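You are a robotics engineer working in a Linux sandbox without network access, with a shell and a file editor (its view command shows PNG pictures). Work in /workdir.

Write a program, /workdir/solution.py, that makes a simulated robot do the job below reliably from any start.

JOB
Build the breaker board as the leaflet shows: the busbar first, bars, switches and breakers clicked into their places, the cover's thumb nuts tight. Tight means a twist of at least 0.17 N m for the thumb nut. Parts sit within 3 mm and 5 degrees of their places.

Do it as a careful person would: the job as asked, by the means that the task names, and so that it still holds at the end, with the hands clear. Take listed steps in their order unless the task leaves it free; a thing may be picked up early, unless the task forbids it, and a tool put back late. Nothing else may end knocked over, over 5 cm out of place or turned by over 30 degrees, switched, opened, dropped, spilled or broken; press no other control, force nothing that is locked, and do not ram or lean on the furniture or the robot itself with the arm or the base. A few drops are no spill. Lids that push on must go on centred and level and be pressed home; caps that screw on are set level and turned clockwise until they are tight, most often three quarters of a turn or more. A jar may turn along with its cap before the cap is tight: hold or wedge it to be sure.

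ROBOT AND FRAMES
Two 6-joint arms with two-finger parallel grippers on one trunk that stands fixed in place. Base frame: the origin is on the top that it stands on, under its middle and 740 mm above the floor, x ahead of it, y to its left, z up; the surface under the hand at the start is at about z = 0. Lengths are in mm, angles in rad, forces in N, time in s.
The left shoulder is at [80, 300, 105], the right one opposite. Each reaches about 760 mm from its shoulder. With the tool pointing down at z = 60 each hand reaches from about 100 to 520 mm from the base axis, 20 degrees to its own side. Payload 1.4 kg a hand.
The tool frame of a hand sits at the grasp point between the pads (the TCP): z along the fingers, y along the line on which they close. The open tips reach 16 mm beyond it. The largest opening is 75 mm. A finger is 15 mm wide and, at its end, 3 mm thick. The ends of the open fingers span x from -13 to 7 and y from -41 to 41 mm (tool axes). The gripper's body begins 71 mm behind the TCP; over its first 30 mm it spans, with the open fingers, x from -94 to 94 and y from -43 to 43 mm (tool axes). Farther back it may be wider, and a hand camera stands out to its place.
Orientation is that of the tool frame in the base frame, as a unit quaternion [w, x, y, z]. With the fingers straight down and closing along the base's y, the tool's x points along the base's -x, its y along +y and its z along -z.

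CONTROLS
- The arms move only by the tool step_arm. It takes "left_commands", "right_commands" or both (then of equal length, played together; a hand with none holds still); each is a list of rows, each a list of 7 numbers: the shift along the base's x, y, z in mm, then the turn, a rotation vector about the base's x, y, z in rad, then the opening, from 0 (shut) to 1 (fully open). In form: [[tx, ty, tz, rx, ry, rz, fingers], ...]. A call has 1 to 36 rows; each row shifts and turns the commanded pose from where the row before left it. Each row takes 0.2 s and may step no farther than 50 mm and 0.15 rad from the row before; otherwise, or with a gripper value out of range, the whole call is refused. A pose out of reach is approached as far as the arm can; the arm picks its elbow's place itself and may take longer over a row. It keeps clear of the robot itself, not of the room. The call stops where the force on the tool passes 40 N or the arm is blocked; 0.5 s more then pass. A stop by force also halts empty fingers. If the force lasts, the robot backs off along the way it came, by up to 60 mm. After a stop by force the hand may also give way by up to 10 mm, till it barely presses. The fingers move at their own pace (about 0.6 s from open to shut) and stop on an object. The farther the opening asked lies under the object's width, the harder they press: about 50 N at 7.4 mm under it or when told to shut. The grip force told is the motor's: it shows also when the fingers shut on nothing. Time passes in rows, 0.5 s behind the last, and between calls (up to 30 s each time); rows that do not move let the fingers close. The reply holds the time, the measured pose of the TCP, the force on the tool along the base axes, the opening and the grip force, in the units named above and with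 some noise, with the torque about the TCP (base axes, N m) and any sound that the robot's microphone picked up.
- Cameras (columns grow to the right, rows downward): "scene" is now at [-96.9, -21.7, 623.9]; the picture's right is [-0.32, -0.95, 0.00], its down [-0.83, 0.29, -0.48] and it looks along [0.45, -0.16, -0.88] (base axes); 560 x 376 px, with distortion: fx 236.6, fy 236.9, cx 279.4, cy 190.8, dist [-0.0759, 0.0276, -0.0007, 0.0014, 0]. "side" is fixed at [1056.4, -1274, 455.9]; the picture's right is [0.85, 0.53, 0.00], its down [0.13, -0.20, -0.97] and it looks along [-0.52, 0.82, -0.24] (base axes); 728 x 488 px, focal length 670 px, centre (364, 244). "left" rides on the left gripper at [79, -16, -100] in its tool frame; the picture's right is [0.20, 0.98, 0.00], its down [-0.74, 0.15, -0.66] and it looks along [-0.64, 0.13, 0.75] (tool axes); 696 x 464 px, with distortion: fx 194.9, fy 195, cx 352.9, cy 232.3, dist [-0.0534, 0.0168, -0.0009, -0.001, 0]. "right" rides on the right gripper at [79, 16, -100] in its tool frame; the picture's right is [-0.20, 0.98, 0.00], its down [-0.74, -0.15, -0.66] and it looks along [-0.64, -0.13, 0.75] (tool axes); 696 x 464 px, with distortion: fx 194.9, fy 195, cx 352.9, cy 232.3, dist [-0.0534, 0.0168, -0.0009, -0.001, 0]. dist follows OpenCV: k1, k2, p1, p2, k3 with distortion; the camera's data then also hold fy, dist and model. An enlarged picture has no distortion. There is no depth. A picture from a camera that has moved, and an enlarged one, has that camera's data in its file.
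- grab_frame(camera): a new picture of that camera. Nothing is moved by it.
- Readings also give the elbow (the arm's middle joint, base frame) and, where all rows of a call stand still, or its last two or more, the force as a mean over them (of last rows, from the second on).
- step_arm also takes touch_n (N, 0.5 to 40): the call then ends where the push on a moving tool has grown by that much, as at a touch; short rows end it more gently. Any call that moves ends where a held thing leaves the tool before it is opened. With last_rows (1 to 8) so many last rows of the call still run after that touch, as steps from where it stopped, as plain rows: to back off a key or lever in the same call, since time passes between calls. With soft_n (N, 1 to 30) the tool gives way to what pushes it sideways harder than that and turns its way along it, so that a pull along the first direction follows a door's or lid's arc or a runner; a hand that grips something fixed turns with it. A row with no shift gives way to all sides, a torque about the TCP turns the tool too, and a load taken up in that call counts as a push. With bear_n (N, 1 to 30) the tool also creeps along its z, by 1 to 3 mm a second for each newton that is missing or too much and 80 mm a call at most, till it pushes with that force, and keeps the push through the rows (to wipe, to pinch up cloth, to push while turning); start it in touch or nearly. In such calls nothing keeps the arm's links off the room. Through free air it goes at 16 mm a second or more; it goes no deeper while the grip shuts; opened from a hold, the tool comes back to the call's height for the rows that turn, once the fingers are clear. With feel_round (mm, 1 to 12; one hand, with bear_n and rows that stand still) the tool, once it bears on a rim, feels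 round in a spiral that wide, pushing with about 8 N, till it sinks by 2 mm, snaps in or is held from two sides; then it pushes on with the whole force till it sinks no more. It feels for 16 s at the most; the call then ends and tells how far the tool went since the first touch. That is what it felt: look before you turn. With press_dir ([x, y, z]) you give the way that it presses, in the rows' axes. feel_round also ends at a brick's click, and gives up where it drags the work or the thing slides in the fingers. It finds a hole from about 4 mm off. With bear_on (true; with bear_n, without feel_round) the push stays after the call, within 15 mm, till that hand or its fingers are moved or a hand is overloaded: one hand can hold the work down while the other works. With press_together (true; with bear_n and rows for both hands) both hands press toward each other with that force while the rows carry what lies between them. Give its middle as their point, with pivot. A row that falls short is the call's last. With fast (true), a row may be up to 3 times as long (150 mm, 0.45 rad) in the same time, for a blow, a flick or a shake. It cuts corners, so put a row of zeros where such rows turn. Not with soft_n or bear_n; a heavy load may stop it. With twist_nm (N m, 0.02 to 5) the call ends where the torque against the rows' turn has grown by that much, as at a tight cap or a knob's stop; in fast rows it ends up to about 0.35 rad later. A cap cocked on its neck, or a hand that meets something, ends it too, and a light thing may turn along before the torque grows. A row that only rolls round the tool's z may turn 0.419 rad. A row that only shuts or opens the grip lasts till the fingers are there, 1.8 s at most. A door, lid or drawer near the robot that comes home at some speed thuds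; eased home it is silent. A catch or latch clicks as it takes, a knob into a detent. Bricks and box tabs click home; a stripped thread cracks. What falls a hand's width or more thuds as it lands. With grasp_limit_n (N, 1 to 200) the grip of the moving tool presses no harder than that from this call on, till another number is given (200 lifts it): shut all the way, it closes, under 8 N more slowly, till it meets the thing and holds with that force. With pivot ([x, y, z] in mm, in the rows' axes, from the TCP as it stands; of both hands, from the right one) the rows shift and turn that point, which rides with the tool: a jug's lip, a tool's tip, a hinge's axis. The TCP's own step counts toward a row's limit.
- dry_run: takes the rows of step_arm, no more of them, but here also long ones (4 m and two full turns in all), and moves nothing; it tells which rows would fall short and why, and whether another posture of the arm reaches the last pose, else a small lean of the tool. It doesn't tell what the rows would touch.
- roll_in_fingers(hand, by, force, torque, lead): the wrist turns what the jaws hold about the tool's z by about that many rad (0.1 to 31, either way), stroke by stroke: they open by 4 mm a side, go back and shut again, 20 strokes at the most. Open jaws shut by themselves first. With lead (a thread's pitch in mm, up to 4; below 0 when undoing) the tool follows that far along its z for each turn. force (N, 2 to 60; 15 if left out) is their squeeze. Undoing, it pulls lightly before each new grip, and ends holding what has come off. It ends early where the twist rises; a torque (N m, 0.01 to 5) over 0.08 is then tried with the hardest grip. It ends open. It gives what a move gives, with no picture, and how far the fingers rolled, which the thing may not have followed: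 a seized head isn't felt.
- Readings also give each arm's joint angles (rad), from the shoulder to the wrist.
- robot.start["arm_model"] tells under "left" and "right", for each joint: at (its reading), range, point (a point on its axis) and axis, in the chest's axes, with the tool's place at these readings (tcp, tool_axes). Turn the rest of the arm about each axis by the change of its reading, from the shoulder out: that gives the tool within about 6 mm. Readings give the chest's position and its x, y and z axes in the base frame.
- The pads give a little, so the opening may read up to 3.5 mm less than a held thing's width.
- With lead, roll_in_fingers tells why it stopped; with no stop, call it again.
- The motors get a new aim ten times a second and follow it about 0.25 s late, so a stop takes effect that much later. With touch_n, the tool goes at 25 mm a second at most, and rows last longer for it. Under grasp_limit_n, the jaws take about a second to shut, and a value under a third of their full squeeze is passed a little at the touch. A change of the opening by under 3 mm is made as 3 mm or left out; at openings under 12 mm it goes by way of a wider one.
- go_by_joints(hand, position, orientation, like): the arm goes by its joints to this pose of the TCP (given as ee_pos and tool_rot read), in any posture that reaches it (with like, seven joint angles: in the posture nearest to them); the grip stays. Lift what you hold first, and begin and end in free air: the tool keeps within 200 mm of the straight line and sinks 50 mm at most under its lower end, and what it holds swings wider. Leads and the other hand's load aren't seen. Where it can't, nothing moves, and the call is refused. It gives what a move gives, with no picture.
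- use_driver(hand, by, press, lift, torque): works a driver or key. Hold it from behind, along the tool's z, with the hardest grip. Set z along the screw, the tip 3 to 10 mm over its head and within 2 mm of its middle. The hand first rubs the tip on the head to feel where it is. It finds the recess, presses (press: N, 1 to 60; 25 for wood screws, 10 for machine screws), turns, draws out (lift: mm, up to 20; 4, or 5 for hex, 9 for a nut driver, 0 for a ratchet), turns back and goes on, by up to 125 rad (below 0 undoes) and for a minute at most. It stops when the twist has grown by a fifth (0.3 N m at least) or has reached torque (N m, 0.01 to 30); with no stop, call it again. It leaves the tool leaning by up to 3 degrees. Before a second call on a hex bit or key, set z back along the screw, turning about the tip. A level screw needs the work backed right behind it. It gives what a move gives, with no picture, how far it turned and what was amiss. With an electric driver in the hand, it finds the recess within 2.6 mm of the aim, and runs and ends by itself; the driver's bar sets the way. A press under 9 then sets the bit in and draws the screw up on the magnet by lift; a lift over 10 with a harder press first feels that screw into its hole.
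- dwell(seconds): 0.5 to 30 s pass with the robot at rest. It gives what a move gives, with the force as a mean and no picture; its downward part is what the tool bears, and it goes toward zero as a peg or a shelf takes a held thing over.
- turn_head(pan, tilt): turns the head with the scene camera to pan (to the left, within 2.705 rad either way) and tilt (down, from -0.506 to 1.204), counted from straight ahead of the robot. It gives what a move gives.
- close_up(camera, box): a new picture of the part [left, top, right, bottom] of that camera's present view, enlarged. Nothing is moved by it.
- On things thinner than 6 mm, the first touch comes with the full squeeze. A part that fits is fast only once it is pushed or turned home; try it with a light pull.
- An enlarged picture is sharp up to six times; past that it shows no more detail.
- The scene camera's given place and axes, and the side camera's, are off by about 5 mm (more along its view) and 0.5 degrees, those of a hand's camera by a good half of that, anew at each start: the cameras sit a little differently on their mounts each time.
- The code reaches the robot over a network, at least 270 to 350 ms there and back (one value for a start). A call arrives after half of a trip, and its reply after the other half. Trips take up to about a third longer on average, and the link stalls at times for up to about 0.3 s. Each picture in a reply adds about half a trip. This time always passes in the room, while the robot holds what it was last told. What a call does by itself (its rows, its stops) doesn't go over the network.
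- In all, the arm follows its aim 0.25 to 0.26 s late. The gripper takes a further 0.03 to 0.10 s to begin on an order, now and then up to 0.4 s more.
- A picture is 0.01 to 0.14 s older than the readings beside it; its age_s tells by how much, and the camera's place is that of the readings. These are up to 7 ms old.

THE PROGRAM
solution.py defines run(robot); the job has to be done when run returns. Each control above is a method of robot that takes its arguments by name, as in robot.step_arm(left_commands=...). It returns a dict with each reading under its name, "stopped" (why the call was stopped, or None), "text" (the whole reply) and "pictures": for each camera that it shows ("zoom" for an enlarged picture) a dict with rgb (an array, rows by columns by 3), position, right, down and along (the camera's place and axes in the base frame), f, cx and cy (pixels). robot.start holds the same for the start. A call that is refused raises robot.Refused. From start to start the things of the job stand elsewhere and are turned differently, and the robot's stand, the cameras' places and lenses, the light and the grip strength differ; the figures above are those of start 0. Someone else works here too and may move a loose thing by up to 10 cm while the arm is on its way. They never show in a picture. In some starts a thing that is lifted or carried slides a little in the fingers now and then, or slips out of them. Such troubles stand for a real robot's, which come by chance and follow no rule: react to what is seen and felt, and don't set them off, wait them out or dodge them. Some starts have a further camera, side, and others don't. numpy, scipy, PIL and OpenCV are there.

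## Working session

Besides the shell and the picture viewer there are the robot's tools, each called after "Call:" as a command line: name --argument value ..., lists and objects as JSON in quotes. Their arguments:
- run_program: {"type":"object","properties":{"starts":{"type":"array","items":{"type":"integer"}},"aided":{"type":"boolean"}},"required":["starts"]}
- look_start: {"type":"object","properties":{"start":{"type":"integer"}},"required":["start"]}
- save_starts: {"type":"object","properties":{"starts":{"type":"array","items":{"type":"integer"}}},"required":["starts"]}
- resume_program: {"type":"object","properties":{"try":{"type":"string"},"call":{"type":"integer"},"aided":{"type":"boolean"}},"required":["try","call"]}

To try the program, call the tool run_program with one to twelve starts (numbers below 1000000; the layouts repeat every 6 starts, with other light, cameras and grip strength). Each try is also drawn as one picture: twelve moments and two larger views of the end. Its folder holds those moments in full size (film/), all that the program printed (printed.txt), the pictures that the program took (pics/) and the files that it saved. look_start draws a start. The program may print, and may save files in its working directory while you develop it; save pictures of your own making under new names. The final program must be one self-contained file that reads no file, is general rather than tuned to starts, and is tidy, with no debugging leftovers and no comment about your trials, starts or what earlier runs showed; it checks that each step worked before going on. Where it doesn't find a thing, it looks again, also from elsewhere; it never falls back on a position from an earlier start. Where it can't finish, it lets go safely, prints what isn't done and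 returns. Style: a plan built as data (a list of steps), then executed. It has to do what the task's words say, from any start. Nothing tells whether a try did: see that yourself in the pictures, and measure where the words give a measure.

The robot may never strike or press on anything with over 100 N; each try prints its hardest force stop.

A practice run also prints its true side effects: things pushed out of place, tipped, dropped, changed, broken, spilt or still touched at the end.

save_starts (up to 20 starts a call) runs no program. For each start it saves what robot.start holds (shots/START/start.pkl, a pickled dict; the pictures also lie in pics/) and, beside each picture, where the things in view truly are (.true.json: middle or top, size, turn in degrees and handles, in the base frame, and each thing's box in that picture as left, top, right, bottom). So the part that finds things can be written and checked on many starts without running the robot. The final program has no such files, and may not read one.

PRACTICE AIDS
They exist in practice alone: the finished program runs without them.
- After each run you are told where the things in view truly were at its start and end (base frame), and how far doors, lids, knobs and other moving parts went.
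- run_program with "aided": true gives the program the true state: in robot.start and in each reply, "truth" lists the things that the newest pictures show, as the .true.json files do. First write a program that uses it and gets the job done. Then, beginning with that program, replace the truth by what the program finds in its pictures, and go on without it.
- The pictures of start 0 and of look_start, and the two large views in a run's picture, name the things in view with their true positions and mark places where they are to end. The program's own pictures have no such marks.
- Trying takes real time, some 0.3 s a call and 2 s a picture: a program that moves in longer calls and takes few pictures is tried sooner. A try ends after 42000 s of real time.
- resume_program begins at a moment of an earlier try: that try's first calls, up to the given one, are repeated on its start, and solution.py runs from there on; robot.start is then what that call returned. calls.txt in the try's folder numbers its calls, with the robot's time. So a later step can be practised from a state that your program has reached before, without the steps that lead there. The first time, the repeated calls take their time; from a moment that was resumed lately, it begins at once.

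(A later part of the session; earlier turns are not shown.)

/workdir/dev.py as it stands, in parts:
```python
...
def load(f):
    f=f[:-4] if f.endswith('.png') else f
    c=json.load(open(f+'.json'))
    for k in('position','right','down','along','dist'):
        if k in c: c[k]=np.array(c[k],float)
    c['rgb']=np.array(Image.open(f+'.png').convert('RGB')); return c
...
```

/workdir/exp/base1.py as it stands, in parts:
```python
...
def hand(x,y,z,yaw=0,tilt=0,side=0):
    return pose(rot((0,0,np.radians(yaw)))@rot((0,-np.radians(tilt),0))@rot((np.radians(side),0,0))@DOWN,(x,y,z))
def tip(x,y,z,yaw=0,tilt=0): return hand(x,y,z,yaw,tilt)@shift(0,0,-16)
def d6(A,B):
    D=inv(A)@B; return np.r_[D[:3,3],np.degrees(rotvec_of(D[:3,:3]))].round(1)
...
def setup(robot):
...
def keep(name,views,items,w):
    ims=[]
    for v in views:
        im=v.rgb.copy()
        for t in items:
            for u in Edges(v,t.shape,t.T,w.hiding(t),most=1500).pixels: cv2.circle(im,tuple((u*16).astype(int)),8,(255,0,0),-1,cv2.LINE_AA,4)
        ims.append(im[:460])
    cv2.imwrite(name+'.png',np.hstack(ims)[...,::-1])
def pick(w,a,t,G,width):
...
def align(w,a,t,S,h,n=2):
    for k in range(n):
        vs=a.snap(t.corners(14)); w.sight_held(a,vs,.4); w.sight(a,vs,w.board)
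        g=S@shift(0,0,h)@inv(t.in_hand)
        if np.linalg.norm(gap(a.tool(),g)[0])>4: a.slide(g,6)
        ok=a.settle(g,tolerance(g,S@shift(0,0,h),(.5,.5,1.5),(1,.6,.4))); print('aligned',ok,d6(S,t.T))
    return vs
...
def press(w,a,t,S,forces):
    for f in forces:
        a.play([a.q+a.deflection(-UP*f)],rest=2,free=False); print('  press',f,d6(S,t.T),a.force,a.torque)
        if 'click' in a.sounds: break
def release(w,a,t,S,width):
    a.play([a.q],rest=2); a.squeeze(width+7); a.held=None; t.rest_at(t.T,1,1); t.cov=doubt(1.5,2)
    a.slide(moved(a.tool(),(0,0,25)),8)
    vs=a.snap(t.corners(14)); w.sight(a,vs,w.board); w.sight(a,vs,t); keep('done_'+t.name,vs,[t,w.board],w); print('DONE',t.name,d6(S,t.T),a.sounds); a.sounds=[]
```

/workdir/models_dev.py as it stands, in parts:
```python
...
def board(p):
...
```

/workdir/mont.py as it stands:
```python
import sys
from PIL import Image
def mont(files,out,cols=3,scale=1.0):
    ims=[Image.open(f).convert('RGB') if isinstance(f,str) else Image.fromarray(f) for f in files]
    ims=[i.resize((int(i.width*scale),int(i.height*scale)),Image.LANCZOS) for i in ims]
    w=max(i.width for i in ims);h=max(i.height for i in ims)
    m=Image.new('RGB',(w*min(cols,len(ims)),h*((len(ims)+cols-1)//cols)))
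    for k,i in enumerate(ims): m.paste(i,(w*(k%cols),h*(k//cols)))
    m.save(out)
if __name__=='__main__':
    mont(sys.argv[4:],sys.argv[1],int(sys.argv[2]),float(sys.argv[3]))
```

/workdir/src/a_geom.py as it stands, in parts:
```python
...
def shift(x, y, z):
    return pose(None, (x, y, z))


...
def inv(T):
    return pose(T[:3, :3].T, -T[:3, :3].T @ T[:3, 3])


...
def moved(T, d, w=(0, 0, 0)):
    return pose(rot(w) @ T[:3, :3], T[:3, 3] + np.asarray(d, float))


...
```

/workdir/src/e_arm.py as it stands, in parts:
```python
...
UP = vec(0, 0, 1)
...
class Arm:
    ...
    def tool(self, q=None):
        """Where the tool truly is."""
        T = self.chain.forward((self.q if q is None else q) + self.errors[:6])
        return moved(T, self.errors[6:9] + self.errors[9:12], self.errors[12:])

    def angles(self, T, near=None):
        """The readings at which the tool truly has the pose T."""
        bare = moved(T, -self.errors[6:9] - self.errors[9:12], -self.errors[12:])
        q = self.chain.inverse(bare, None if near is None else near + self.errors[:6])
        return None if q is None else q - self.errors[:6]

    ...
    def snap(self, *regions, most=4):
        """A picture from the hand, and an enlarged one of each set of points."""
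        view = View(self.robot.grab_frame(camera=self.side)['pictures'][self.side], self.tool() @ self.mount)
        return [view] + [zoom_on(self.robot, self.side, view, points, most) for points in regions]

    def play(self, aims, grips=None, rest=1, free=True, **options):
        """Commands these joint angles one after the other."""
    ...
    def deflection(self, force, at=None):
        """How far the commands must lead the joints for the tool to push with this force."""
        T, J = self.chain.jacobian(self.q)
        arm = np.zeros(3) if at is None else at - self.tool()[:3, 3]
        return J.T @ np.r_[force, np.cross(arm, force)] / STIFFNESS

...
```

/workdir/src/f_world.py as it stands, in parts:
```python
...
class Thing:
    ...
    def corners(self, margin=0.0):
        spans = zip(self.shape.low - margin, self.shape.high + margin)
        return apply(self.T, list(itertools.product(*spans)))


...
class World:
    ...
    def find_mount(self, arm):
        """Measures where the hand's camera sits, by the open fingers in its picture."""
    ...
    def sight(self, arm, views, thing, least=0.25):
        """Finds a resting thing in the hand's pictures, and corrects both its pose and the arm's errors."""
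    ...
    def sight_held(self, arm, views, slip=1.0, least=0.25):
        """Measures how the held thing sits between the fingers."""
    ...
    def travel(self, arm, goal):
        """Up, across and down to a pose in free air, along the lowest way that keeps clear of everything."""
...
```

Call:
run_program --starts '[6]'

```text
start 6: the program ran to its end; ended at 144 s after 110 calls; force stops 0; side effects: none; picture: runs/012_start6/film.png
truly, at the start (base frame, mm): comb busbar middle [437.0, -408.0, 10.0], turned -21.0 degrees; breaker board cover middle [661.0, -305.0, 41.0], turned -43.0 degrees; blue neutral bar middle [491.0, -336.0, 10.0], turned -57.0 degrees; green earth bar middle [594.0, -419.0, 10.0], turned -34.0 degrees; black main switch middle [326.0, 147.0, 37.0], turned -11.0 degrees; orange safety switch middle [213.0, -238.0, 37.0], turned -66.0 degrees; red breaker middle [219.0, -54.0, 37.0], turned -54.0 degrees; yellow breaker middle [360.0, 1.0, 37.0], turned -58.0 degrees; yellow breaker middle [123.0, 44.0, 37.0], turned -71.0 degrees; blue breaker middle [126.0, -107.0, 37.0], turned -72.0 degrees; blue breaker middle [220.0, 194.0, 37.0], turned -43.0 degrees; green breaker middle [335.0, 50.0, 37.0], turned -49.0 degrees; thumb nut middle [300.0, -280.0, 9.0], turned -62.0 degrees; thumb nut middle [367.0, -284.0, 9.0], turned -48.0 degrees; torch middle [297.0, 410.0, 22.0], turned -25.0 degrees; leaflet middle [639.0, 34.0, 133.0], turned -44.0 degrees
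truly, at the end (base frame, mm): comb busbar middle [385.0, -182.0, 14.0], turned -45.0 degrees; breaker board cover middle [661.0, -305.0, 41.0], turned -43.0 degrees; blue neutral bar middle [421.0, -74.0, 32.0], turned -45.0 degrees; green earth bar middle [594.0, -419.0, 10.0], turned -34.0 degrees; black main switch middle [326.0, 147.0, 37.0], turned -11.0 degrees; orange safety switch middle [213.0, -238.0, 37.0], turned -66.0 degrees; red breaker middle [219.0, -54.0, 37.0], turned -54.0 degrees; yellow breaker middle [360.0, 1.0, 37.0], turned -58.0 degrees; yellow breaker middle [123.0, 44.0, 37.0], turned -71.0 degrees; blue breaker middle [126.0, -107.0, 37.0], turned -72.0 degrees; blue breaker middle [220.0, 194.0, 37.0], turned -43.0 degrees; green breaker middle [335.0, 50.0, 37.0], turned -49.0 degrees; thumb nut middle [300.0, -280.0, 9.0], turned -62.0 degrees; thumb nut middle [367.0, -284.0, 9.0], turned -48.0 degrees; torch middle [297.0, 410.0, 22.0], turned -25.0 degrees; leaflet middle [639.0, 34.0, 133.0], turned -44.0 degrees
0.3 -0.1  0.3] [ 0.8 -1.1  7.3]
  press 8 [-0.8  0.3  6.   0.2 -0.1  0.3] [ 1.3 -0.5  6.3] [ 0.2  0.2 -0. ]
  press 12 [-0.7 -0.2  5.3  0.2  0.   0.2] [ 1.6 -0.7  7.4] [ 0.3  0.3 -0. ]
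  press 16 [-0.5 -0.4  3.1  0.2 -0.   0.2] [ 1.4  0.1 12.2] [ 0.  0. -0.]
  press 20 [-0.7 -0.7  2.5  0.1  0.   0.2] [ 0.8 -0.1 17.8] [ 0.  -0.  -0.1]
  press 25 [-1.2 -2.1  1.3 -0.1  0.   0.2] [ 1.3 -0.3 21.8] [ 0.  0. -0.]
  press 30 [-1.5 -3.3  0.2 -0.2  0.1  0.1] [ 1.1 -0.2 26.4] [ 0.  -0.  -0.1]
   match board [0.64] 0.66 1106 [-1.3  0.4 -1.7  0.2  0.5 -0.1]
   match busbar [0.24] 0.33 740 [-0.3 -1.4 -4.8 -2.2  2.9 -0.1]
DONE busbar [ 0.5 -1.  -0.6 -3.   0.5 -0.1] []
   travel right [ 486. -329.   65.] height 120 spare 16.8 15
   match bluebar [0.2, 0.2, 0.19, 0.14] 0.25 760 [ 7.5 -3.5 -1.2 -0.2 -0.4  0.2]
   match bluebar [0.17, 0.17, 0.17, 0.17] 0.2 819 [ 1.3 -1.2 -0.4 -0.2 -0.6  0. ]
at grasp [ 0.1  0.3  0.6 -0.3  0.3  0. ] [-1.1  0.8  1. ]
width 10.9 [ 0.8  0.7  0.9 -0.3  0.3 -0.2]
   match bluebar [0.31, 0.3] 0.34 620 [ 1.5 -0.9  0.1 -0.3 -0.6  0.5]
in hand [ 2.1 -0.   1.3  0.1 -0.9  0.2] 10.9
   travel right [421. -68.  80.] height 120 spare 7.3 20
   match bluebar [0.22] 0.29 620 [-0.  -0.  -0.1 -0.1 -0.4 -0.1]
   match board [0.45] 0.55 1205 [-0.6 -1.2  2.4  0.5  0.6 -0.4]
aligned True [-0.4 -0.1 30.4  0.2 -0.2 -0.1]
   match bluebar [0.23] 0.29 636 [-0.2  0.  -0.   0.2  0.1 -0.1]
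   match board [0.46] 0.55 1125 [ 1.1  0.4 -0.1  0.2 -0.1 -0.1]
aligned False [-0.4  0.5  8.3 -0.1 -0.4  0.1]
   match bluebar [0.24] 0.31 608 [-0.3  0.6  0.3  0.4 -0.2  0.1]
   match board [0.47] 0.54 943 [-0.5  1.  -0.6  0.1  0.3 -0. ]
aligned True [ 0.2 -0.   8.   0.3 -0.4 -0.2]
  down 6.0 [-1.3  2.1  7.9  0.4  0.   0.5] [-2.1 -2.  -0.5]
  down 4.0 [ 0.3  1.1  5.2  0.4  0.  -0.2] [0.3 0.5 3.9]
  down 2.0 [ 0.6  1.1  5.1  0.4 -0.1 -0.1] [0.3 0.8 5. ]
  press 8 [-0.3  0.9  4.4  0.2 -0.  -0. ] [-0.5  0.3  5.4] [-0.1 -0.2  0. ]
  press 12 [-0.2  0.4  3.9  0.1 -0.4  0.1] [ 0.4  0.8 11.2] [-0.  -0.1  0. ]
  press 16 [-0.7  0.5  3.5  0.  -0.4  0.2] [ 0.7  0.7 15.7] [-0.  -0.1  0. ]
  press 20 [-1.7  0.4  2.8  0.  -0.3  0.2] [ 0.7  0.5 19.5] [ 0.  -0.1  0. ]
  press 25 [-2.3 -1.6  0.6 -0.2 -0.2  0.3] [ 0.6  0.2 23.8] [ 0.1 -0.1 -0. ]
  press 30 [-1.8 -2.6 -2.  -0.1 -0.2  0.1] [ 0.6  0.1 27.5] [-0.  0.  0.]
   match board [0.48] 0.55 1085 [ 0.5  0.   0.7  0.3 -0.1 -0.1]
   match bluebar [0.2, 0.19, 0.2] 0.26 760 [-1.4  1.8  0.8 -0.1  1.3 -0.1]
DONE bluebar [-3.2  2.   5.9  0.2  0.2  0.1] []
```

```bash
cd /workdir && head -42 runs/012_start6/printed.txt; cd runs/012_start6; python3 ../../mont.py ../../pics/m.png 1 1 held_busbar.png over_busbar.png done_busbar.png
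```

```text
mount 0.6001706348188707 [  85.    14.4 -104.4]
   travel right [ 390. -160.  140.] height 0 spare 18.0 12
   match board [0.54, 0.54, 0.36, 0.13] 0.54 363 [-6.3 -4.3  0.5 -0.5  0.9 -2. ]
   travel right [ 432. -406.   65.] height 0 spare 9.1 14
   match busbar [0.34, 0.31, 0.33, 0.33] 0.39 748 [ 8.2 -1.9 -3.  -1.1  0.1 -0.2]
   match busbar [0.33, 0.33, 0.34, 0.28] 0.35 836 [-0.1 -0.4 -0.6 -2.4  0.6  0.2]
at grasp [ 0.1  0.4  0.6 -0.3 -0.4 -0.2] [ 1.2 -0.6  0.8]
width 6.2 [ 0.3  0.5  0.7 -0.3 -0.3 -0.3]
   match busbar [0.38, 0.38] 0.37 554 [ 0.7 -0.1  0.1 -1.  -0.2  0.3]
in hand [ 0.8 -0.5  0.8 -1.  -0.2 -0. ] 6.2
   travel right [ 388. -176.   67.] height 120 spare 0.5 20
   match busbar [0.31] 0.28 485 [ 0.4 -0.4  0.1 -0.6  0.1  0. ]
   match board [0.66, 0.67, 0.36] 0.68 1128 [-3.6 -0.7  1.7  1.1  0.8 -0.6]
aligned False [ 0.1 -0.3 30.9 -0.3 -0.2 -0.2]
   match busbar [0.31] 0.31 529 [ 0.3  0.2 -0.1  0.4 -0.7  0.4]
   match board [0.65] 0.67 1095 [ 0.2  0.9  0.6  0.3 -0.1 -0. ]
aligned True [ 0.  -0.1 13.2 -0.2 -0.1 -0. ]
   match busbar [0.3] 0.3 534 [ 0.   0.1 -0.2  0.3  0.   0.1]
   match board [0.67] 0.68 1026 [-0.4  0.6  0.3  0.2  0.   0.1]
aligned True [-0.2 -0.2 13.5 -0.2  0.3 -0. ]
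  down 11.0 [ 1.  -0.1 11.   0.   0.   0.1] [1.  0.3 0.1]
  down 9.0 [ 0.   0.5 11.   0.  -0.   0.2] [ 0.7 -0.2 -0. ]
  down 7.0 [-1.4 -0.2  7.9 -0.1 -0.1  0.1] [ 0.1 -0.6  0.3]
  down 5.0 [ 1.1 -0.1  7.1  0.1 -0.3 -0.5] [-0.  -0.1  0.6]
  down 3.0 [ 0.2  0.3  7.   0.2  0.  -0.3] [ 0.5 -0.6  3.2]
  down 1.0 [ 0.3  0.3  6.9  0.3  0.1 -0.2] [-0.4 -0.5  3.7]
  down -1.0 [-0.8  0.7  6.   0.3 -0.1  0.3] [ 0.8 -1.1  7.3]
  press 8 [-0.8  0.3  6.   0.2 -0.1  0.3] [ 1.3 -0.5  6.3] [ 0.2  0.2 -0. ]
  press 12 [-0.7 -0.2  5.3  0.2  0.   0.2] [ 1.6 -0.7  7.4] [ 0.3  0.3 -0. ]
  press 16 [-0.5 -0.4  3.1  0.2 -0.   0.2] [ 1.4  0.1 12.2] [ 0.  0. -0.]
  press 20 [-0.7 -0.7  2.5  0.1  0.   0.2] [ 0.8 -0.1 17.8] [ 0.  -0.  -0.1]
  press 25 [-1.2 -2.1  1.3 -0.1  0.   0.2] [ 1.3 -0.3 21.8] [ 0.  0. -0.]
  press 30 [-1.5 -3.3  0.2 -0.2  0.1  0.1] [ 1.1 -0.2 26.4] [ 0.  -0.  -0.1]
   match board [0.64] 0.66 1106 [-1.3  0.4 -1.7  0.2  0.5 -0.1]
   match busbar [0.24] 0.33 740 [-0.3 -1.4 -4.8 -2.2  2.9 -0.1]
DONE busbar [ 0.5 -1.  -0.6 -3.   0.5 -0.1] []
   travel right [ 486. -329.   65.] height 120 spare 16.8 15
   match bluebar [0.2, 0.2, 0.19, 0.14] 0.25 760 [ 7.5 -3.5 -1.2 -0.2 -0.4  0.2]
   match bluebar [0.17, 0.17, 0.17, 0.17] 0.2 819 [ 1.3 -1.2 -0.4 -0.2 -0.6  0. ]
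at grasp [ 0.1  0.3  0.6 -0.3  0.3  0. ] [-1.1  0.8  1. ]
width 10.9 [ 0.8  0.7  0.9 -0.3  0.3 -0.2]
   match bluebar [0.31, 0.3] 0.34 620 [ 1.5 -0.9  0.1 -0.3 -0.6  0.5]
```

View /workdir/pics/m.png

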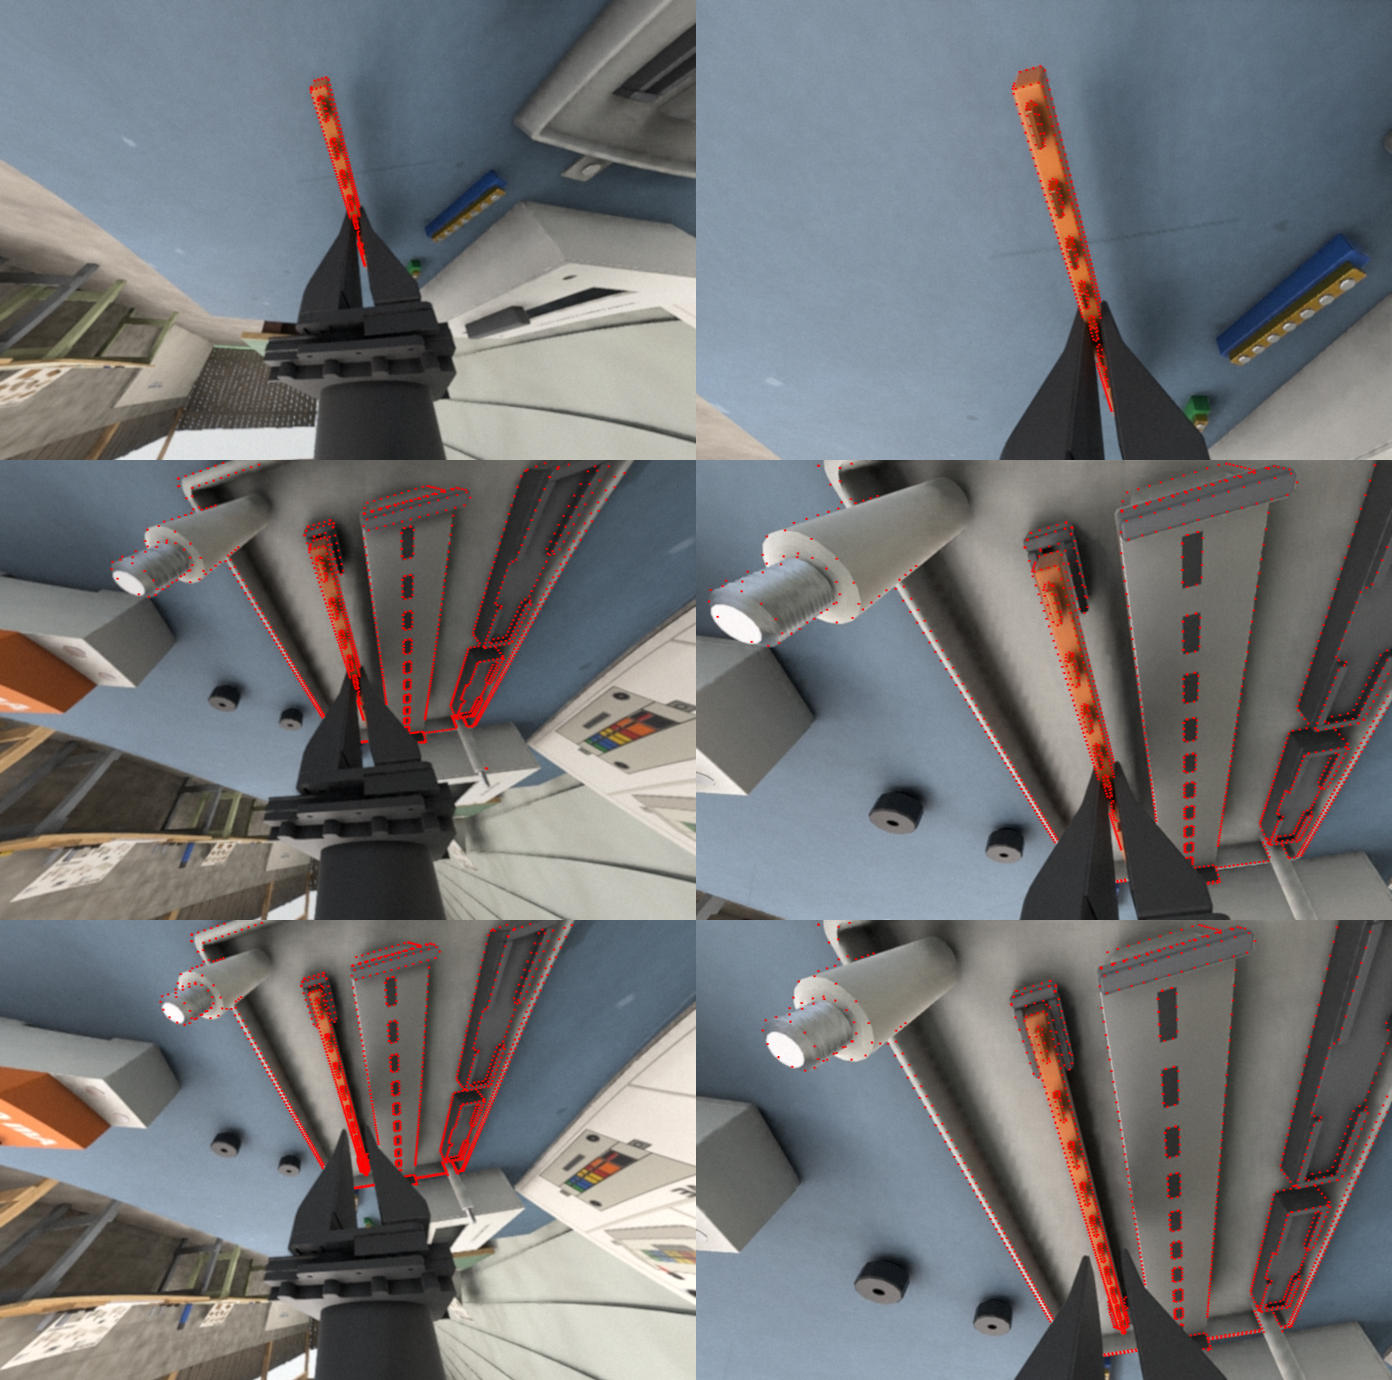

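```bash
cd /workdir/runs/012_start6; python3 ../../mont.py ../../pics/m.png 1 1 pre_bluebar.png over_bluebar.png done_bluebar.png; tail -3 calls.txt; ls pics | tail -4
```

```text
108 142.9 s step_arm
109 143.2 s grab_frame
110 143.7 s close_up
132_right.json
132_right.png
133_zoom.json
133_zoom.png
```

View /workdir/pics/m.png

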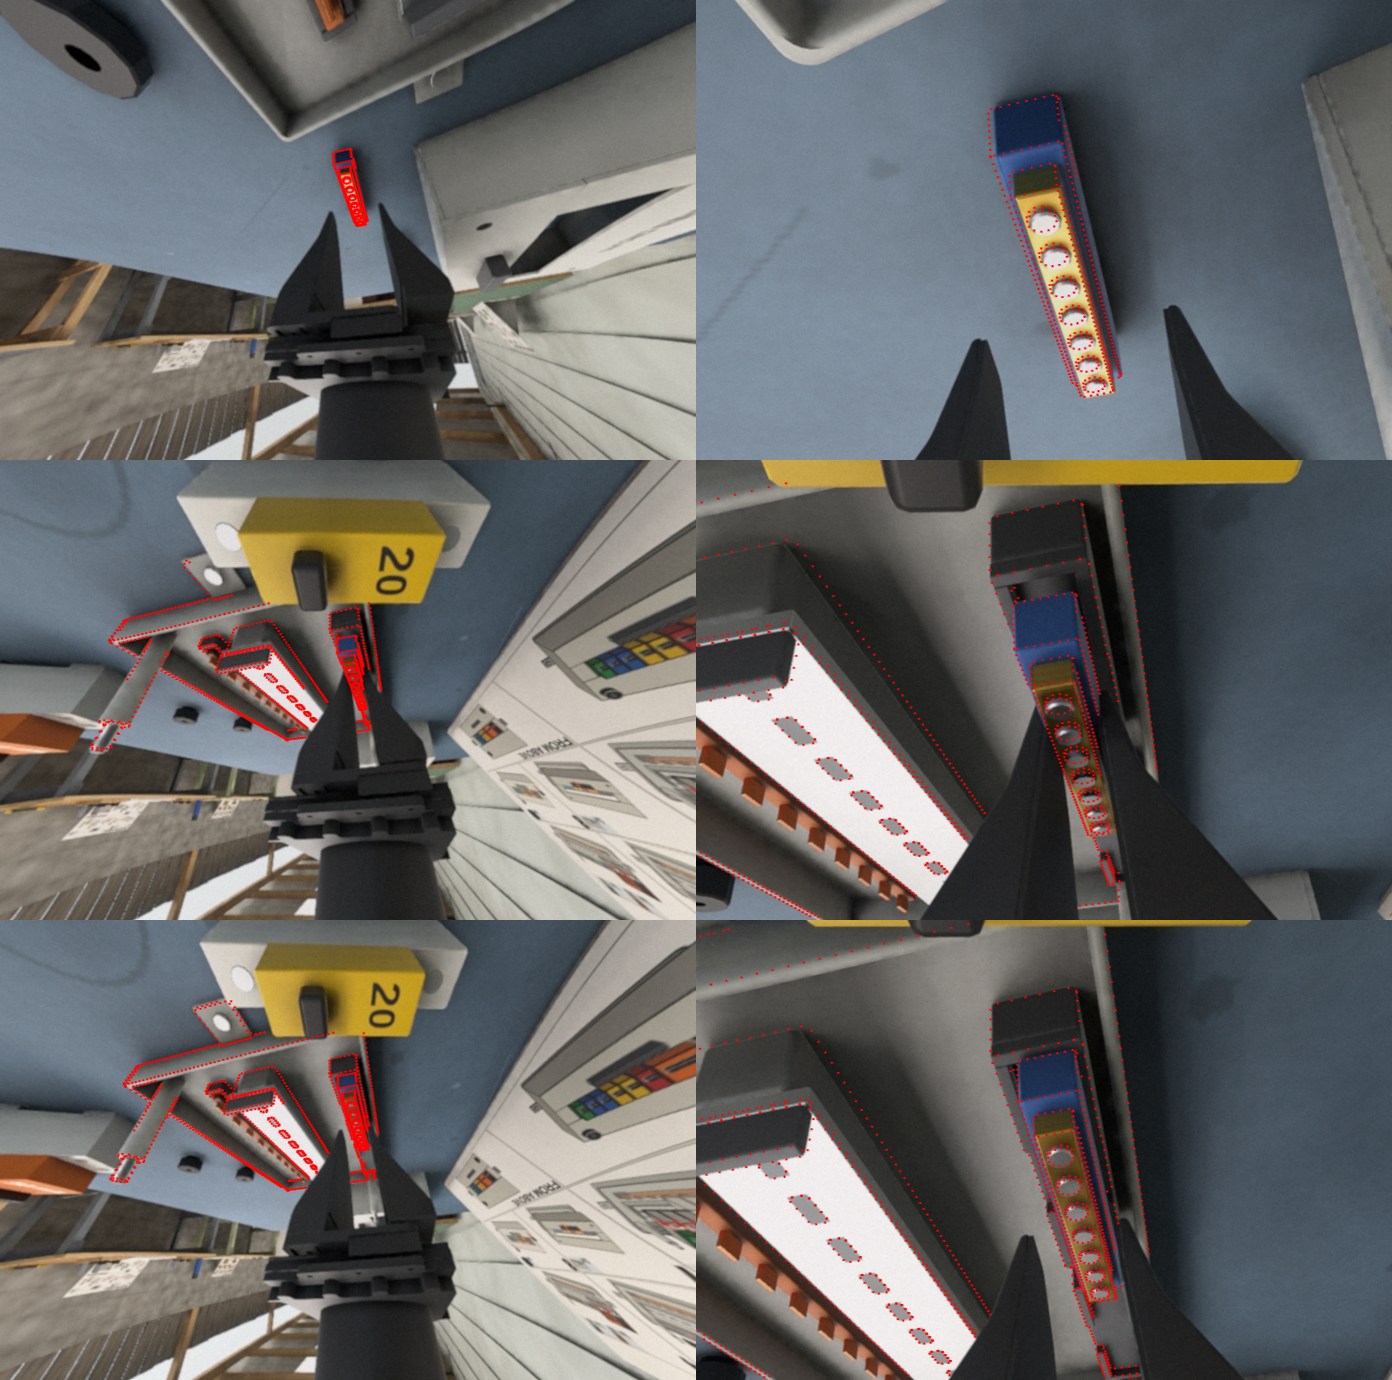

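```bash
cd /workdir && cat >> exp/base1.py <<'EOF'
import copy,traceback,glob
class Spy:
    """counts calls, records the program's state before each call (= state after the previous one)"""
    def __init__(s,robot,first=0):
        s.r=robot; s.start=robot.start; s.Refused=robot.Refused; s.n=first; s.w=None; s.states={}; s.log=[]
    def state(s):
        w=s.w
        return copy.deepcopy(dict(arms={k:{a:b for a,b in x.__dict__.items() if a not in('robot','chain','held','note')}|{'chainvars':x.chain.__dict__,'heldi':w.things.index(x.held) if x.held else None} for k,x in w.arms.items()},
             things=[{a:b for a,b in t.__dict__.items() if a in('name','T','cov','in_hand','placed')} for t in w.things]))
    def restore(s,run,n):
        st=pickle.load(open(glob.glob(f'/workdir/runs/{run}*/states.pkl')[0],'rb'))[n]; w=s.w; s.n=n
        for t,d in zip(w.things,st['things']): t.__dict__.update(d)
        for k,d in st['arms'].items():
            a=w.arms[k]; a.chain.__dict__.update(d.pop('chainvars')); i=d.pop('heldi'); a.__dict__.update(d); a.held=None if i is None else w.things[i]
    def __getattr__(s,name):
        def f(**k):
            if s.w: s.states[s.n]=s.state()
            r=getattr(s.r,name)(**k); s.n+=1; s.log.append((s.n,name,k,{a:b for a,b in r.items() if a!='pictures'})); return r
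        return f
    def save(s):
        s.states[s.n]=s.state(); pickle.dump(s.states,open('states.pkl','wb')); pickle.dump(s.log,open('log.pkl','wb'))
_print=print
def run(robot):
    global print
    if 'arm_model' not in robot.start:
        robot.start={**pickle.load(open('/workdir/shots/6/start.pkl','rb'))}
    spy=Spy(robot); print=lambda *a,**k:_print(f'[{spy.n}]',*a,**k)
    w,P=setup(spy); spy.w=w
    try: main(spy,w,P,w.arms['right'])
    except Exception: traceback.print_exc()
    spy.save()
def pull(a,f=8):
    z=a.tool()[2,3]; a.play([a.q+a.deflection(UP*f)*.5+ (a.angles(moved(a.tool(),(0,0,6)),a.q)-a.q)*2],rest=3,free=False); print('  pull',(a.tool()[2,3]-z).round(1),a.force)
def feel(w,a,t,S,f=20,r=3):
    a.play([],rest=3,free=False,bear_n=f,feel_round=r,press_dir=[0,0,-1]); a.lag=a.deflection(-a.force); print('  feel',d6(S,t.T),a.force)
EOF
cat > exp/e7.py <<'EOF'
def main(robot,w,P,a):
    B=w.board.T
    print('mount',w.find_mount(a),a.mount[:3,3])
    w.travel(a,hand(390,-160,140,-44,14)); vs=a.snap(); w.sight(a,vs,w.board)
    for n,S,G,width,h in (('busbar',(0,-36.4,3),tip(-3,0,4,0,10),7,13),('bluebar',(-48,64,16.1),tip(-3,0,5,0,12),12.4,9)):
        t=P[n]; S=B@shift(*S)
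        pick(w,a,t,G,width)
        w.travel(a,S@shift(0,0,45)@inv(t.in_hand))
        align(w,a,t,S,30,1); vs=align(w,a,t,S,h,2); keep('over_'+n,vs,[t,w.board],w)
        feel(w,a,t,S,22,3)
        vs=a.snap(t.corners(14)); w.sight(a,vs,w.board); w.sight_held(a,vs,1); keep('in_'+n,vs,[t,w.board],w); print('seen',d6(S,t.T))
        a.play([a.q],rest=2); pull(a); press(w,a,t,S,(10,20,30,36)); a.play([a.q],rest=2); pull(a); press(w,a,t,S,(5,))
        release(w,a,t,S,width)
EOF
./mk src/[a-f]_*.py exp/base1.py exp/e7.py
```

```text
(no output)
```

Call:
run_program --starts '[6]'

```text
start 6: the program ran to its end; ended at 169 s after 104 calls; force stops 0; side effects: none; picture: runs/013_start6/film.png
truly, at the start (base frame, mm): comb busbar middle [437.0, -408.0, 10.0], turned -21.0 degrees; breaker board cover middle [661.0, -305.0, 41.0], turned -43.0 degrees; blue neutral bar middle [491.0, -336.0, 10.0], turned -57.0 degrees; green earth bar middle [594.0, -419.0, 10.0], turned -34.0 degrees; black main switch middle [326.0, 147.0, 37.0], turned -11.0 degrees; orange safety switch middle [213.0, -238.0, 37.0], turned -66.0 degrees; red breaker middle [219.0, -54.0, 37.0], turned -54.0 degrees; yellow breaker middle [360.0, 1.0, 37.0], turned -58.0 degrees; yellow breaker middle [123.0, 44.0, 37.0], turned -71.0 degrees; blue breaker middle [126.0, -107.0, 37.0], turned -72.0 degrees; blue breaker middle [220.0, 194.0, 37.0], turned -43.0 degrees; green breaker middle [335.0, 50.0, 37.0], turned -49.0 degrees; thumb nut middle [300.0, -280.0, 9.0], turned -62.0 degrees; thumb nut middle [367.0, -284.0, 9.0], turned -48.0 degrees; torch middle [297.0, 410.0, 22.0], turned -25.0 degrees; leaflet middle [639.0, 34.0, 133.0], turned -44.0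 degrees
truly, at the end (base frame, mm): comb busbar middle [368.0, -188.0, 14.0], turned -46.0 degrees; breaker board cover middle [661.0, -305.0, 41.0], turned -43.0 degrees; blue neutral bar middle [421.0, -76.0, 28.0], turned -45.0 degrees; green earth bar middle [594.0, -419.0, 10.0], turned -34.0 degrees; black main switch middle [326.0, 147.0, 37.0], turned -11.0 degrees; orange safety switch middle [213.0, -238.0, 37.0], turned -66.0 degrees; red breaker middle [219.0, -54.0, 37.0], turned -54.0 degrees; yellow breaker middle [360.0, 1.0, 37.0], turned -58.0 degrees; yellow breaker middle [123.0, 44.0, 37.0], turned -71.0 degrees; blue breaker middle [126.0, -107.0, 37.0], turned -72.0 degrees; blue breaker middle [220.0, 194.0, 37.0], turned -43.0 degrees; green breaker middle [335.0, 50.0, 37.0], turned -49.0 degrees; thumb nut middle [300.0, -280.0, 9.0], turned -62.0 degrees; thumb nut middle [367.0, -284.0, 9.0], turned -48.0 degrees; torch middle [297.0, 410.0, 22.0], turned -25.0 degrees; leaflet middle [639.0, 34.0, 133.0], turned -44.0 degrees
.  35.7] [0.1 0.1 0. ]
[49]   pull 5.8 [ 0.2 -0.1 -1.8]
[50]   press 5 [ -5.6 -16.8   9.4  -2.7  -0.6  -0.4] [0.6 0.5 0.4] [ 0.   0.1 -0. ]
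[55]    match board [0.61] 0.63 1097 [-0.1  0.2  1.3  0.3 -0.  -0.2]
[55]    match busbar [0.24] 0.31 428 [ 3.6 -1.7 -3.6 -2.5 -1.9  0.4]
[55] DONE busbar [ -1.7 -15.9   5.7  -3.2  -3.7  -0.2] []
[55]    travel right [ 488. -331.   66.] height 120 spare 16.7 17
[58]    match bluebar [0.22, 0.22, 0.18, 0.16] 0.28 760 [ 6.8 -3.5 -1.5 -0.2 -0.3  0.2]
[61]    match bluebar [0.21, 0.21, 0.14, 0.17] 0.26 759 [ 1.   3.1 -0.   0.3 -0.4  0.2]
[65] at grasp [-0.  -0.3  0.2 -0.4  0.4 -0.4] [-1.4 -0.2 -0.2]
[66] width 11.2 [ 0.  -0.4  0.6 -0.4  0.6 -0.5]
[69]    match bluebar [0.27, 0.27, 0.19, 0.26] 0.32 614 [ 0.4 -0.2  1.   0.8 -0.4  0.5]
[69] in hand [ 0.6  0.5  1.6  0.5 -0.1 -0.1] 11.2
[69]    travel right [424. -71.  80.] height 120 spare 7.4 20
[72]    match bluebar [0.23] 0.28 655 [-0.1 -0.1 -0.3 -0.4  0.2  0.1]
[72]    match board [0.47] 0.55 1284 [-0.3 -1.8  1.6  0.5  0.6 -0.4]
[75] aligned True [ 0.1  0.2 30.6  0.3  0.1  0. ]
[77]    match bluebar [0.22] 0.29 631 [ 0.1  0.2  0.1  0.6 -0.6  0. ]
[77]    match board [0.47] 0.55 1195 [ 0.7  0.9  0.4  0.3 -0.   0.1]
[85] aligned True [ 0.4 -0.1  9.   0.2  0.2  0. ]
[87]    match bluebar [0.23] 0.29 651 [-0.2  0.2  0.2  0.2  0.  -0. ]
[87]    match board [0.49] 0.56 1038 [-0.6 -0.  -0.4  0.1  0.2 -0.1]
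[87] aligned True [0.3 0.2 9.5 0.4 0.2 0.1]
[88]    ! None ['the right tool went since the first touch: [0.0, 0.1, -0.2]']
[88]   feel [-1.3  1.2  2.5  1.1  0.4 -0.2] [-1.7 -1.1  7.9]
[90]    match board [0.49] 0.55 981 [-0.2  0.6 -0.7  0.   0.  -0. ]
[90]    match bluebar [0.22, 0.23, 0.21, 0.16] 0.28 660 [ 0.4 -0.8 -0.6 -0.9  0.2  0.2]
[90] seen [ 0.   0.6  2.6  0.3 -0.1  0.1]
[92]   pull 2.9 [ 0.6  0.2 -1.6]
[93]   press 10 [ 0.1 -1.1  2.6  0.   0.1 -0. ] [0.9 0.2 9.2] [-0.1 -0.1  0. ]
[94]    ! None ['heard: snap']
[94]   press 20 [ 0.7 -2.1 -0.2 -0.  -0.2  0. ] [ 1.3  1.5 19.9] [-0.2  0.   0. ]
[95]   press 30 [-0.3 -4.2 -5.  -0.5 -0.1  0.1] [ 1.6  1.2 27.8] [-0.2  0.1  0. ]
[96]   press 36 [-1.2 -4.7 -7.2 -0.6 -0.1  0.2] [ 1.8  1.1 35.4] [-0.1  0.1 -0. ]
[98]   pull 1.2 [ 0.9 -0.4 -7. ]
[99]   press 5 [ 0.3 -0.2  2.   1.3 -0.2  0.1] [1.9 0.9 3.6] [-0.1  0.1  0.1]
[104]    match board [0.48] 0.53 953 [ 0.4  0.1  1.4  0.4  0.1 -0. ]
[104]    match bluebar [0.24, 0.24, 0.24, 0.24] 0.34 610 [ 0.3  1.9  1.2  0.4  0.4 -0.1]
[104] DONE bluebar [-1.2  0.4  2.4  1.2  0.5 -0.2] []
```

```bash
cd /workdir/runs/013_start6; head -34 printed.txt; python3 - <<'EOF'
import pickle
for run in('012','013'):
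    try: L=pickle.load(open(f'/workdir/runs/{run}_start6/log.pkl','rb'))
    except: continue
    print(L[93][3].keys(), L[93][3].get('heard'))
EOF
python3 ../../mont.py ../../pics/m.png 1 1 over_busbar.png in_busbar.png done_bluebar.png
```

```text
[2] mount 0.6001706348188707 [  85.    14.4 -104.4]
[2]    travel right [ 390. -160.  140.] height 0 spare 18.0 12
[4]    match board [0.54, 0.54, 0.36, 0.13] 0.54 363 [-6.3 -4.3  0.5 -0.5  0.9 -2. ]
[4]    travel right [ 432. -406.   65.] height 0 spare 9.1 14
[7]    match busbar [0.33, 0.3, 0.32, 0.33] 0.39 748 [ 8.1 -1.6 -2.7 -1.1  0.2 -0.2]
[10]    match busbar [0.29, 0.29, 0.29, 0.19] 0.33 885 [-0.8 -0.3 -0.9 -2.4  0.7  0.3]
[14] at grasp [ 0.7 -0.4  0.7  0.1 -0.3  0.1] [-1.5  0.7 -0.6]
[15] width 6.2 [ 0.4 -0.2  0.6  0.2 -0.4  0.1]
[18]    match busbar [0.37, 0.37, 0.37] 0.37 552 [ 1.7 -1.5  0.3 -1.6 -0.1 -0.2]
[18] in hand [ 2.3 -0.5  1.  -1.3 -0.3  0. ] 6.2
[18]    travel right [ 387. -175.   67.] height 120 spare 0.5 19
[21]    match busbar [0.29] 0.3 513 [ 0.   0.1  0.1 -0.   0.1 -0.1]
[21]    match board [0.67, 0.67, 0.46] 0.69 1132 [-4.   0.3  1.6  1.3  0.7 -0.6]
[27] aligned True [-0.2 -0.3 30.2 -0.   0.2  0.1]
[29]    match busbar [0.31] 0.3 510 [ 0.5 -0.1 -0.1  0.2 -0.9  0.3]
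[29]    match board [0.66] 0.68 1070 [ 0.6 -0.3  1.1  0.3 -0.1 -0.1]
[36] aligned True [ 0.1 -0.2 12.7 -0.4 -0.1 -0.1]
[38]    match busbar [0.32] 0.31 531 [ 0.1  0.1 -0.1  0.1  0.   0.1]
[38]    match board [0.67] 0.69 1012 [-0.3  0.2 -0.1  0.1 -0.  -0. ]
[38] aligned True [ 0.4  0.  12.7 -0.4 -0.1  0.1]
[39]    ! None ['the right tool went since the first touch: [0.1, 0.2, 0.0]']
[39]   feel [ 2.8  4.4  7.8  1.4 -1.  -0.1] [-1.4 -0.9  8. ]
[41]    match board [0.66] 0.68 1021 [-0.3 -0.1 -0.7  0.1  0.1  0. ]
[41]    match busbar [0.29, 0.28] 0.3 534 [-0.4 -0.8 -0.1 -1.9  1.6 -0.1]
[41] seen [ 3.2  3.9  8.3 -1.1 -1.3 -0.2]
[43]   pull 5.8 [ 0.4 -0.1 -2.2]
[44]   press 10 [-0.2 -8.5  8.3 -2.9 -0.8 -0.5] [0.3 1.1 6.3] [-0.1 -0.1  0. ]
[45]   press 20 [-0.8 -9.6  7.1 -2.7 -0.8 -0.5] [ 1.5  0.7 20. ] [0.2 0.2 0.1]
[46]   press 30 [ -2.5 -12.4   2.2  -3.2  -0.7  -0.4] [ 1.3 -0.2 27.9] [0.1 0.1 0. ]
[47]   press 36 [ -2.8 -12.8   1.6  -3.   -0.8  -0.4] [ 1.   0.  35.7] [0.1 0.1 0. ]
[49]   pull 5.8 [ 0.2 -0.1 -1.8]
[50]   press 5 [ -5.6 -16.8   9.4  -2.7  -0.6  -0.4] [0.6 0.5 0.4] [ 0.   0.1 -0. ]
[55]    match board [0.61] 0.63 1097 [-0.1  0.2  1.3  0.3 -0.  -0.2]
[55]    match busbar [0.24] 0.31 428 [ 3.6 -1.7 -3.6 -2.5 -1.9  0.4]
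dict_keys(['stopped', 'text', 't', 'left_ee_pos', 'left_tool_rot', 'left_wrist_force', 'left_mean force', 'left_torque', 'left_width', 'left_finger_force', 'left_joint angles', 'left_elbow', 'right_ee_pos', 'right_tool_rot', 'right_wrist_force', 'right_mean force', 'right_torque', 'right_width', 'right_finger_force', 'right_joint angles', 'right_elbow', "right joints allow a turn about the tool's z of", 'chest position', 'chest axes', 'head pan, tilt', 'heard']) snap
```

View /workdir/pics/m.png

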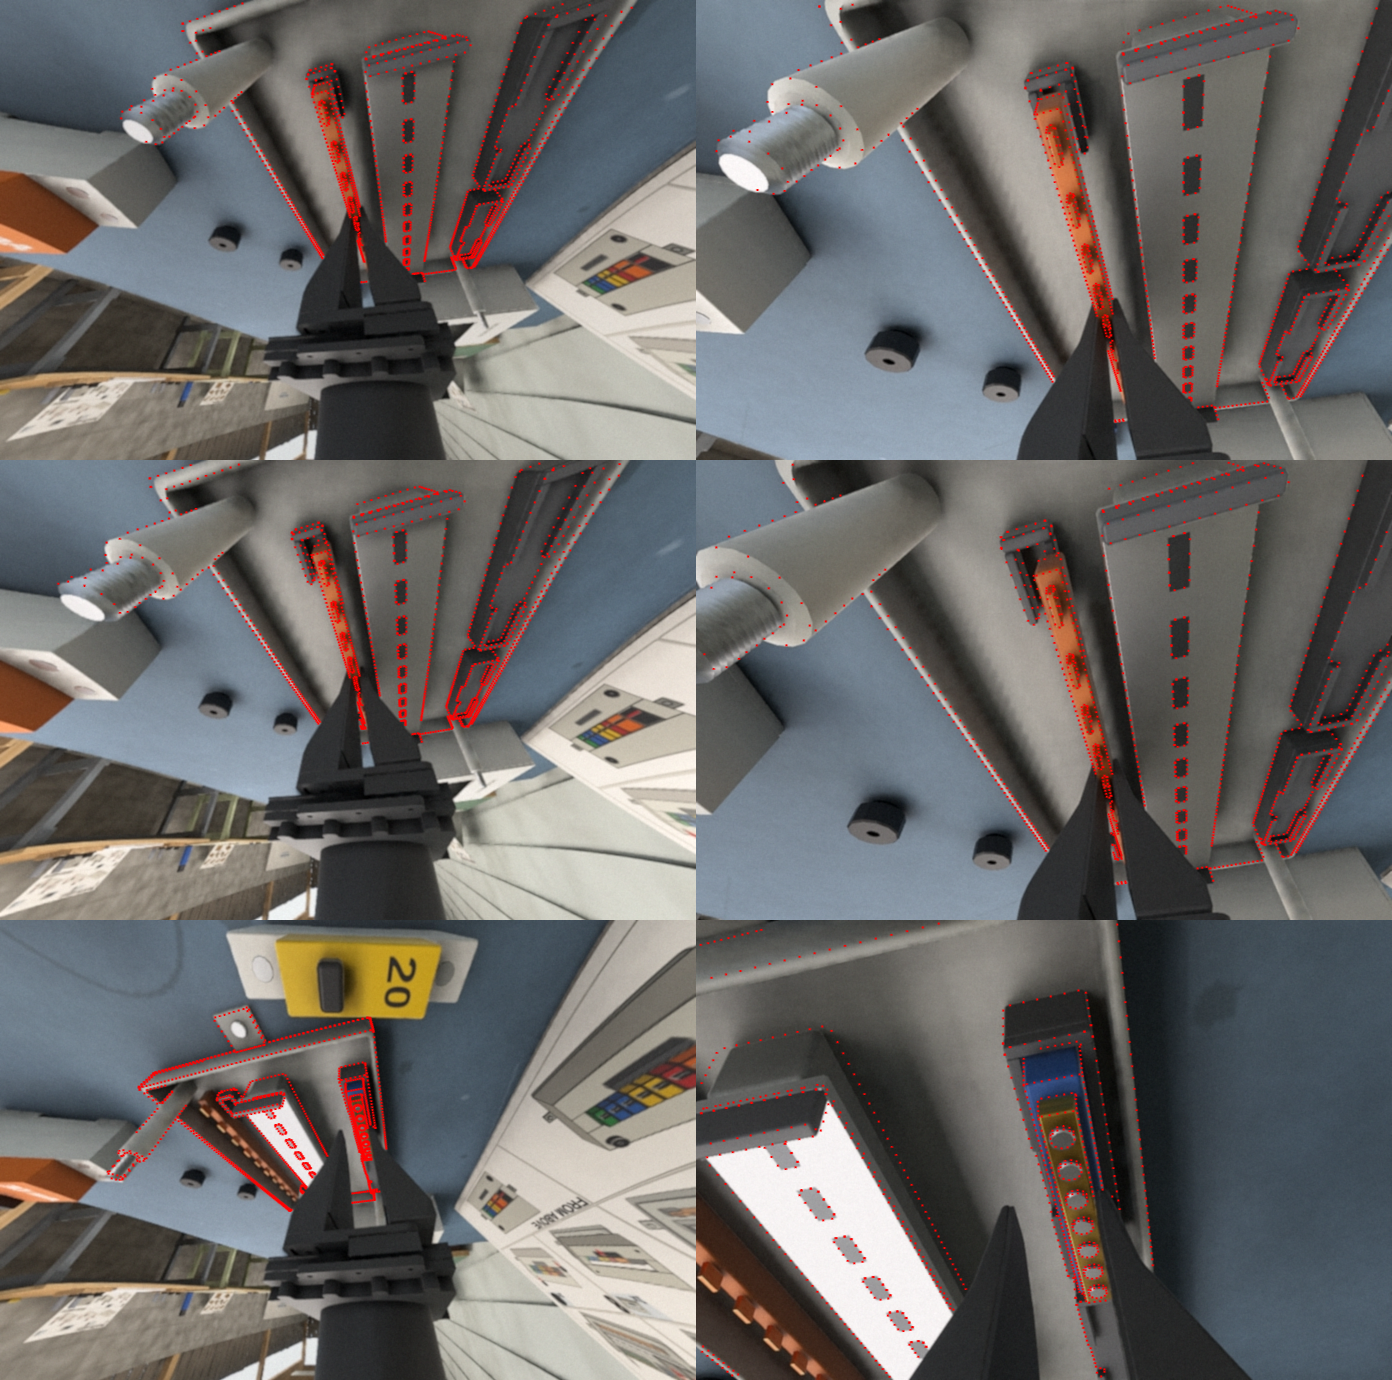

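```bash
cd /workdir
python3 - <<'EOF'
import json,glob
seen={}
for f in glob.glob('shots/*/pics/*.true.json'):
    d=json.load(open(f)); d=d if isinstance(d,list) else d.get('things',d)
    for t in d: seen.setdefault(t['name'],set()).add((tuple(t.get('size',[])),tuple(k for k in t if k not in('name','size','box'))))
for k,v in seen.items(): print(k,v)
print(d[0])
EOF
ls runs/003_start0/pics runs/004_start6/pics runs/005_start6/pics | grep png | tr '\n' ' '
```

```text
comb busbar {((176.0, 7.0, 20.0), ('centre', 'yaw', 'tilt', 'foot_top_z'))}
breaker board cover {((240.0, 170.0, 82.0), ('centre', 'yaw', 'tilt', 'foot_top_z'))}
blue neutral bar {((76.0, 12.0, 19.0), ('centre', 'yaw', 'tilt', 'foot_top_z'))}
green earth bar {((76.0, 12.0, 19.0), ('centre', 'yaw', 'tilt', 'foot_top_z'))}
black main switch {((35.0, 84.0, 75.0), ('centre', 'yaw', 'tilt', 'foot_top_z'))}
orange safety switch {((35.0, 84.0, 75.0), ('centre', 'yaw', 'tilt', 'foot_top_z'))}
red breaker {((17.0, 84.0, 75.0), ('centre', 'yaw', 'tilt', 'foot_top_z'))}
yellow breaker {((17.0, 84.0, 75.0), ('centre', 'yaw', 'tilt', 'foot_top_z'))}
blue breaker {((17.0, 84.0, 75.0), ('centre', 'yaw', 'tilt', 'foot_top_z'))}
green breaker {((17.0, 84.0, 75.0), ('centre', 'yaw', 'tilt', 'foot_top_z'))}
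thumb nut {((25.0, 25.0, 18.0), ('centre', 'yaw', 'tilt', 'foot_top_z'))}
torch {((167.0, 44.0, 44.0), ('centre', 'yaw', 'tilt', 'foot_top_z', 'handles'))}
leaflet {((420.0, 193.0, 265.0), ('centre', 'yaw', 'tilt', 'foot_top_z'))}
{'name': 'comb busbar', 'centre': [339.0, -476.0, 10.0], 'size': [176.0, 7.0, 20.0], 'yaw': -59.0, 'tilt': 0, 'foot_top_z': [0.0, 20.0]}
000_left.png 000_right.png 000_scene.png 000_side.png 001_zoom.png 002_zoom.png 003_zoom.png 000_left.png 000_right.png 000_scene.png 000_side.png 002_right.png 003_zoom.png 004_zoom.png 005_zoom.png 006_zoom.png 008_zoom.png 009_zoom.png 000_left.png 000_right.png 000_scene.png 000_side.png 003_zoom.png 004_zoom.png 005_zoom.png 006_zoom.png 007_zoom.png 009_zoom.png 010_zoom.png 015_right.png 016_zoom.png 017_zoom.png 022_right.png 023_zoom.png 024_zoom.png 029_right.png 030_zoom.png 031_zoom.png 036_right.png 037_zoom.png 038_zoom.png 043_right.png 044_zoom.png 049_right.png 050_zoom.png 051_zoom.png 060_right.png 061_zoom.png 
```

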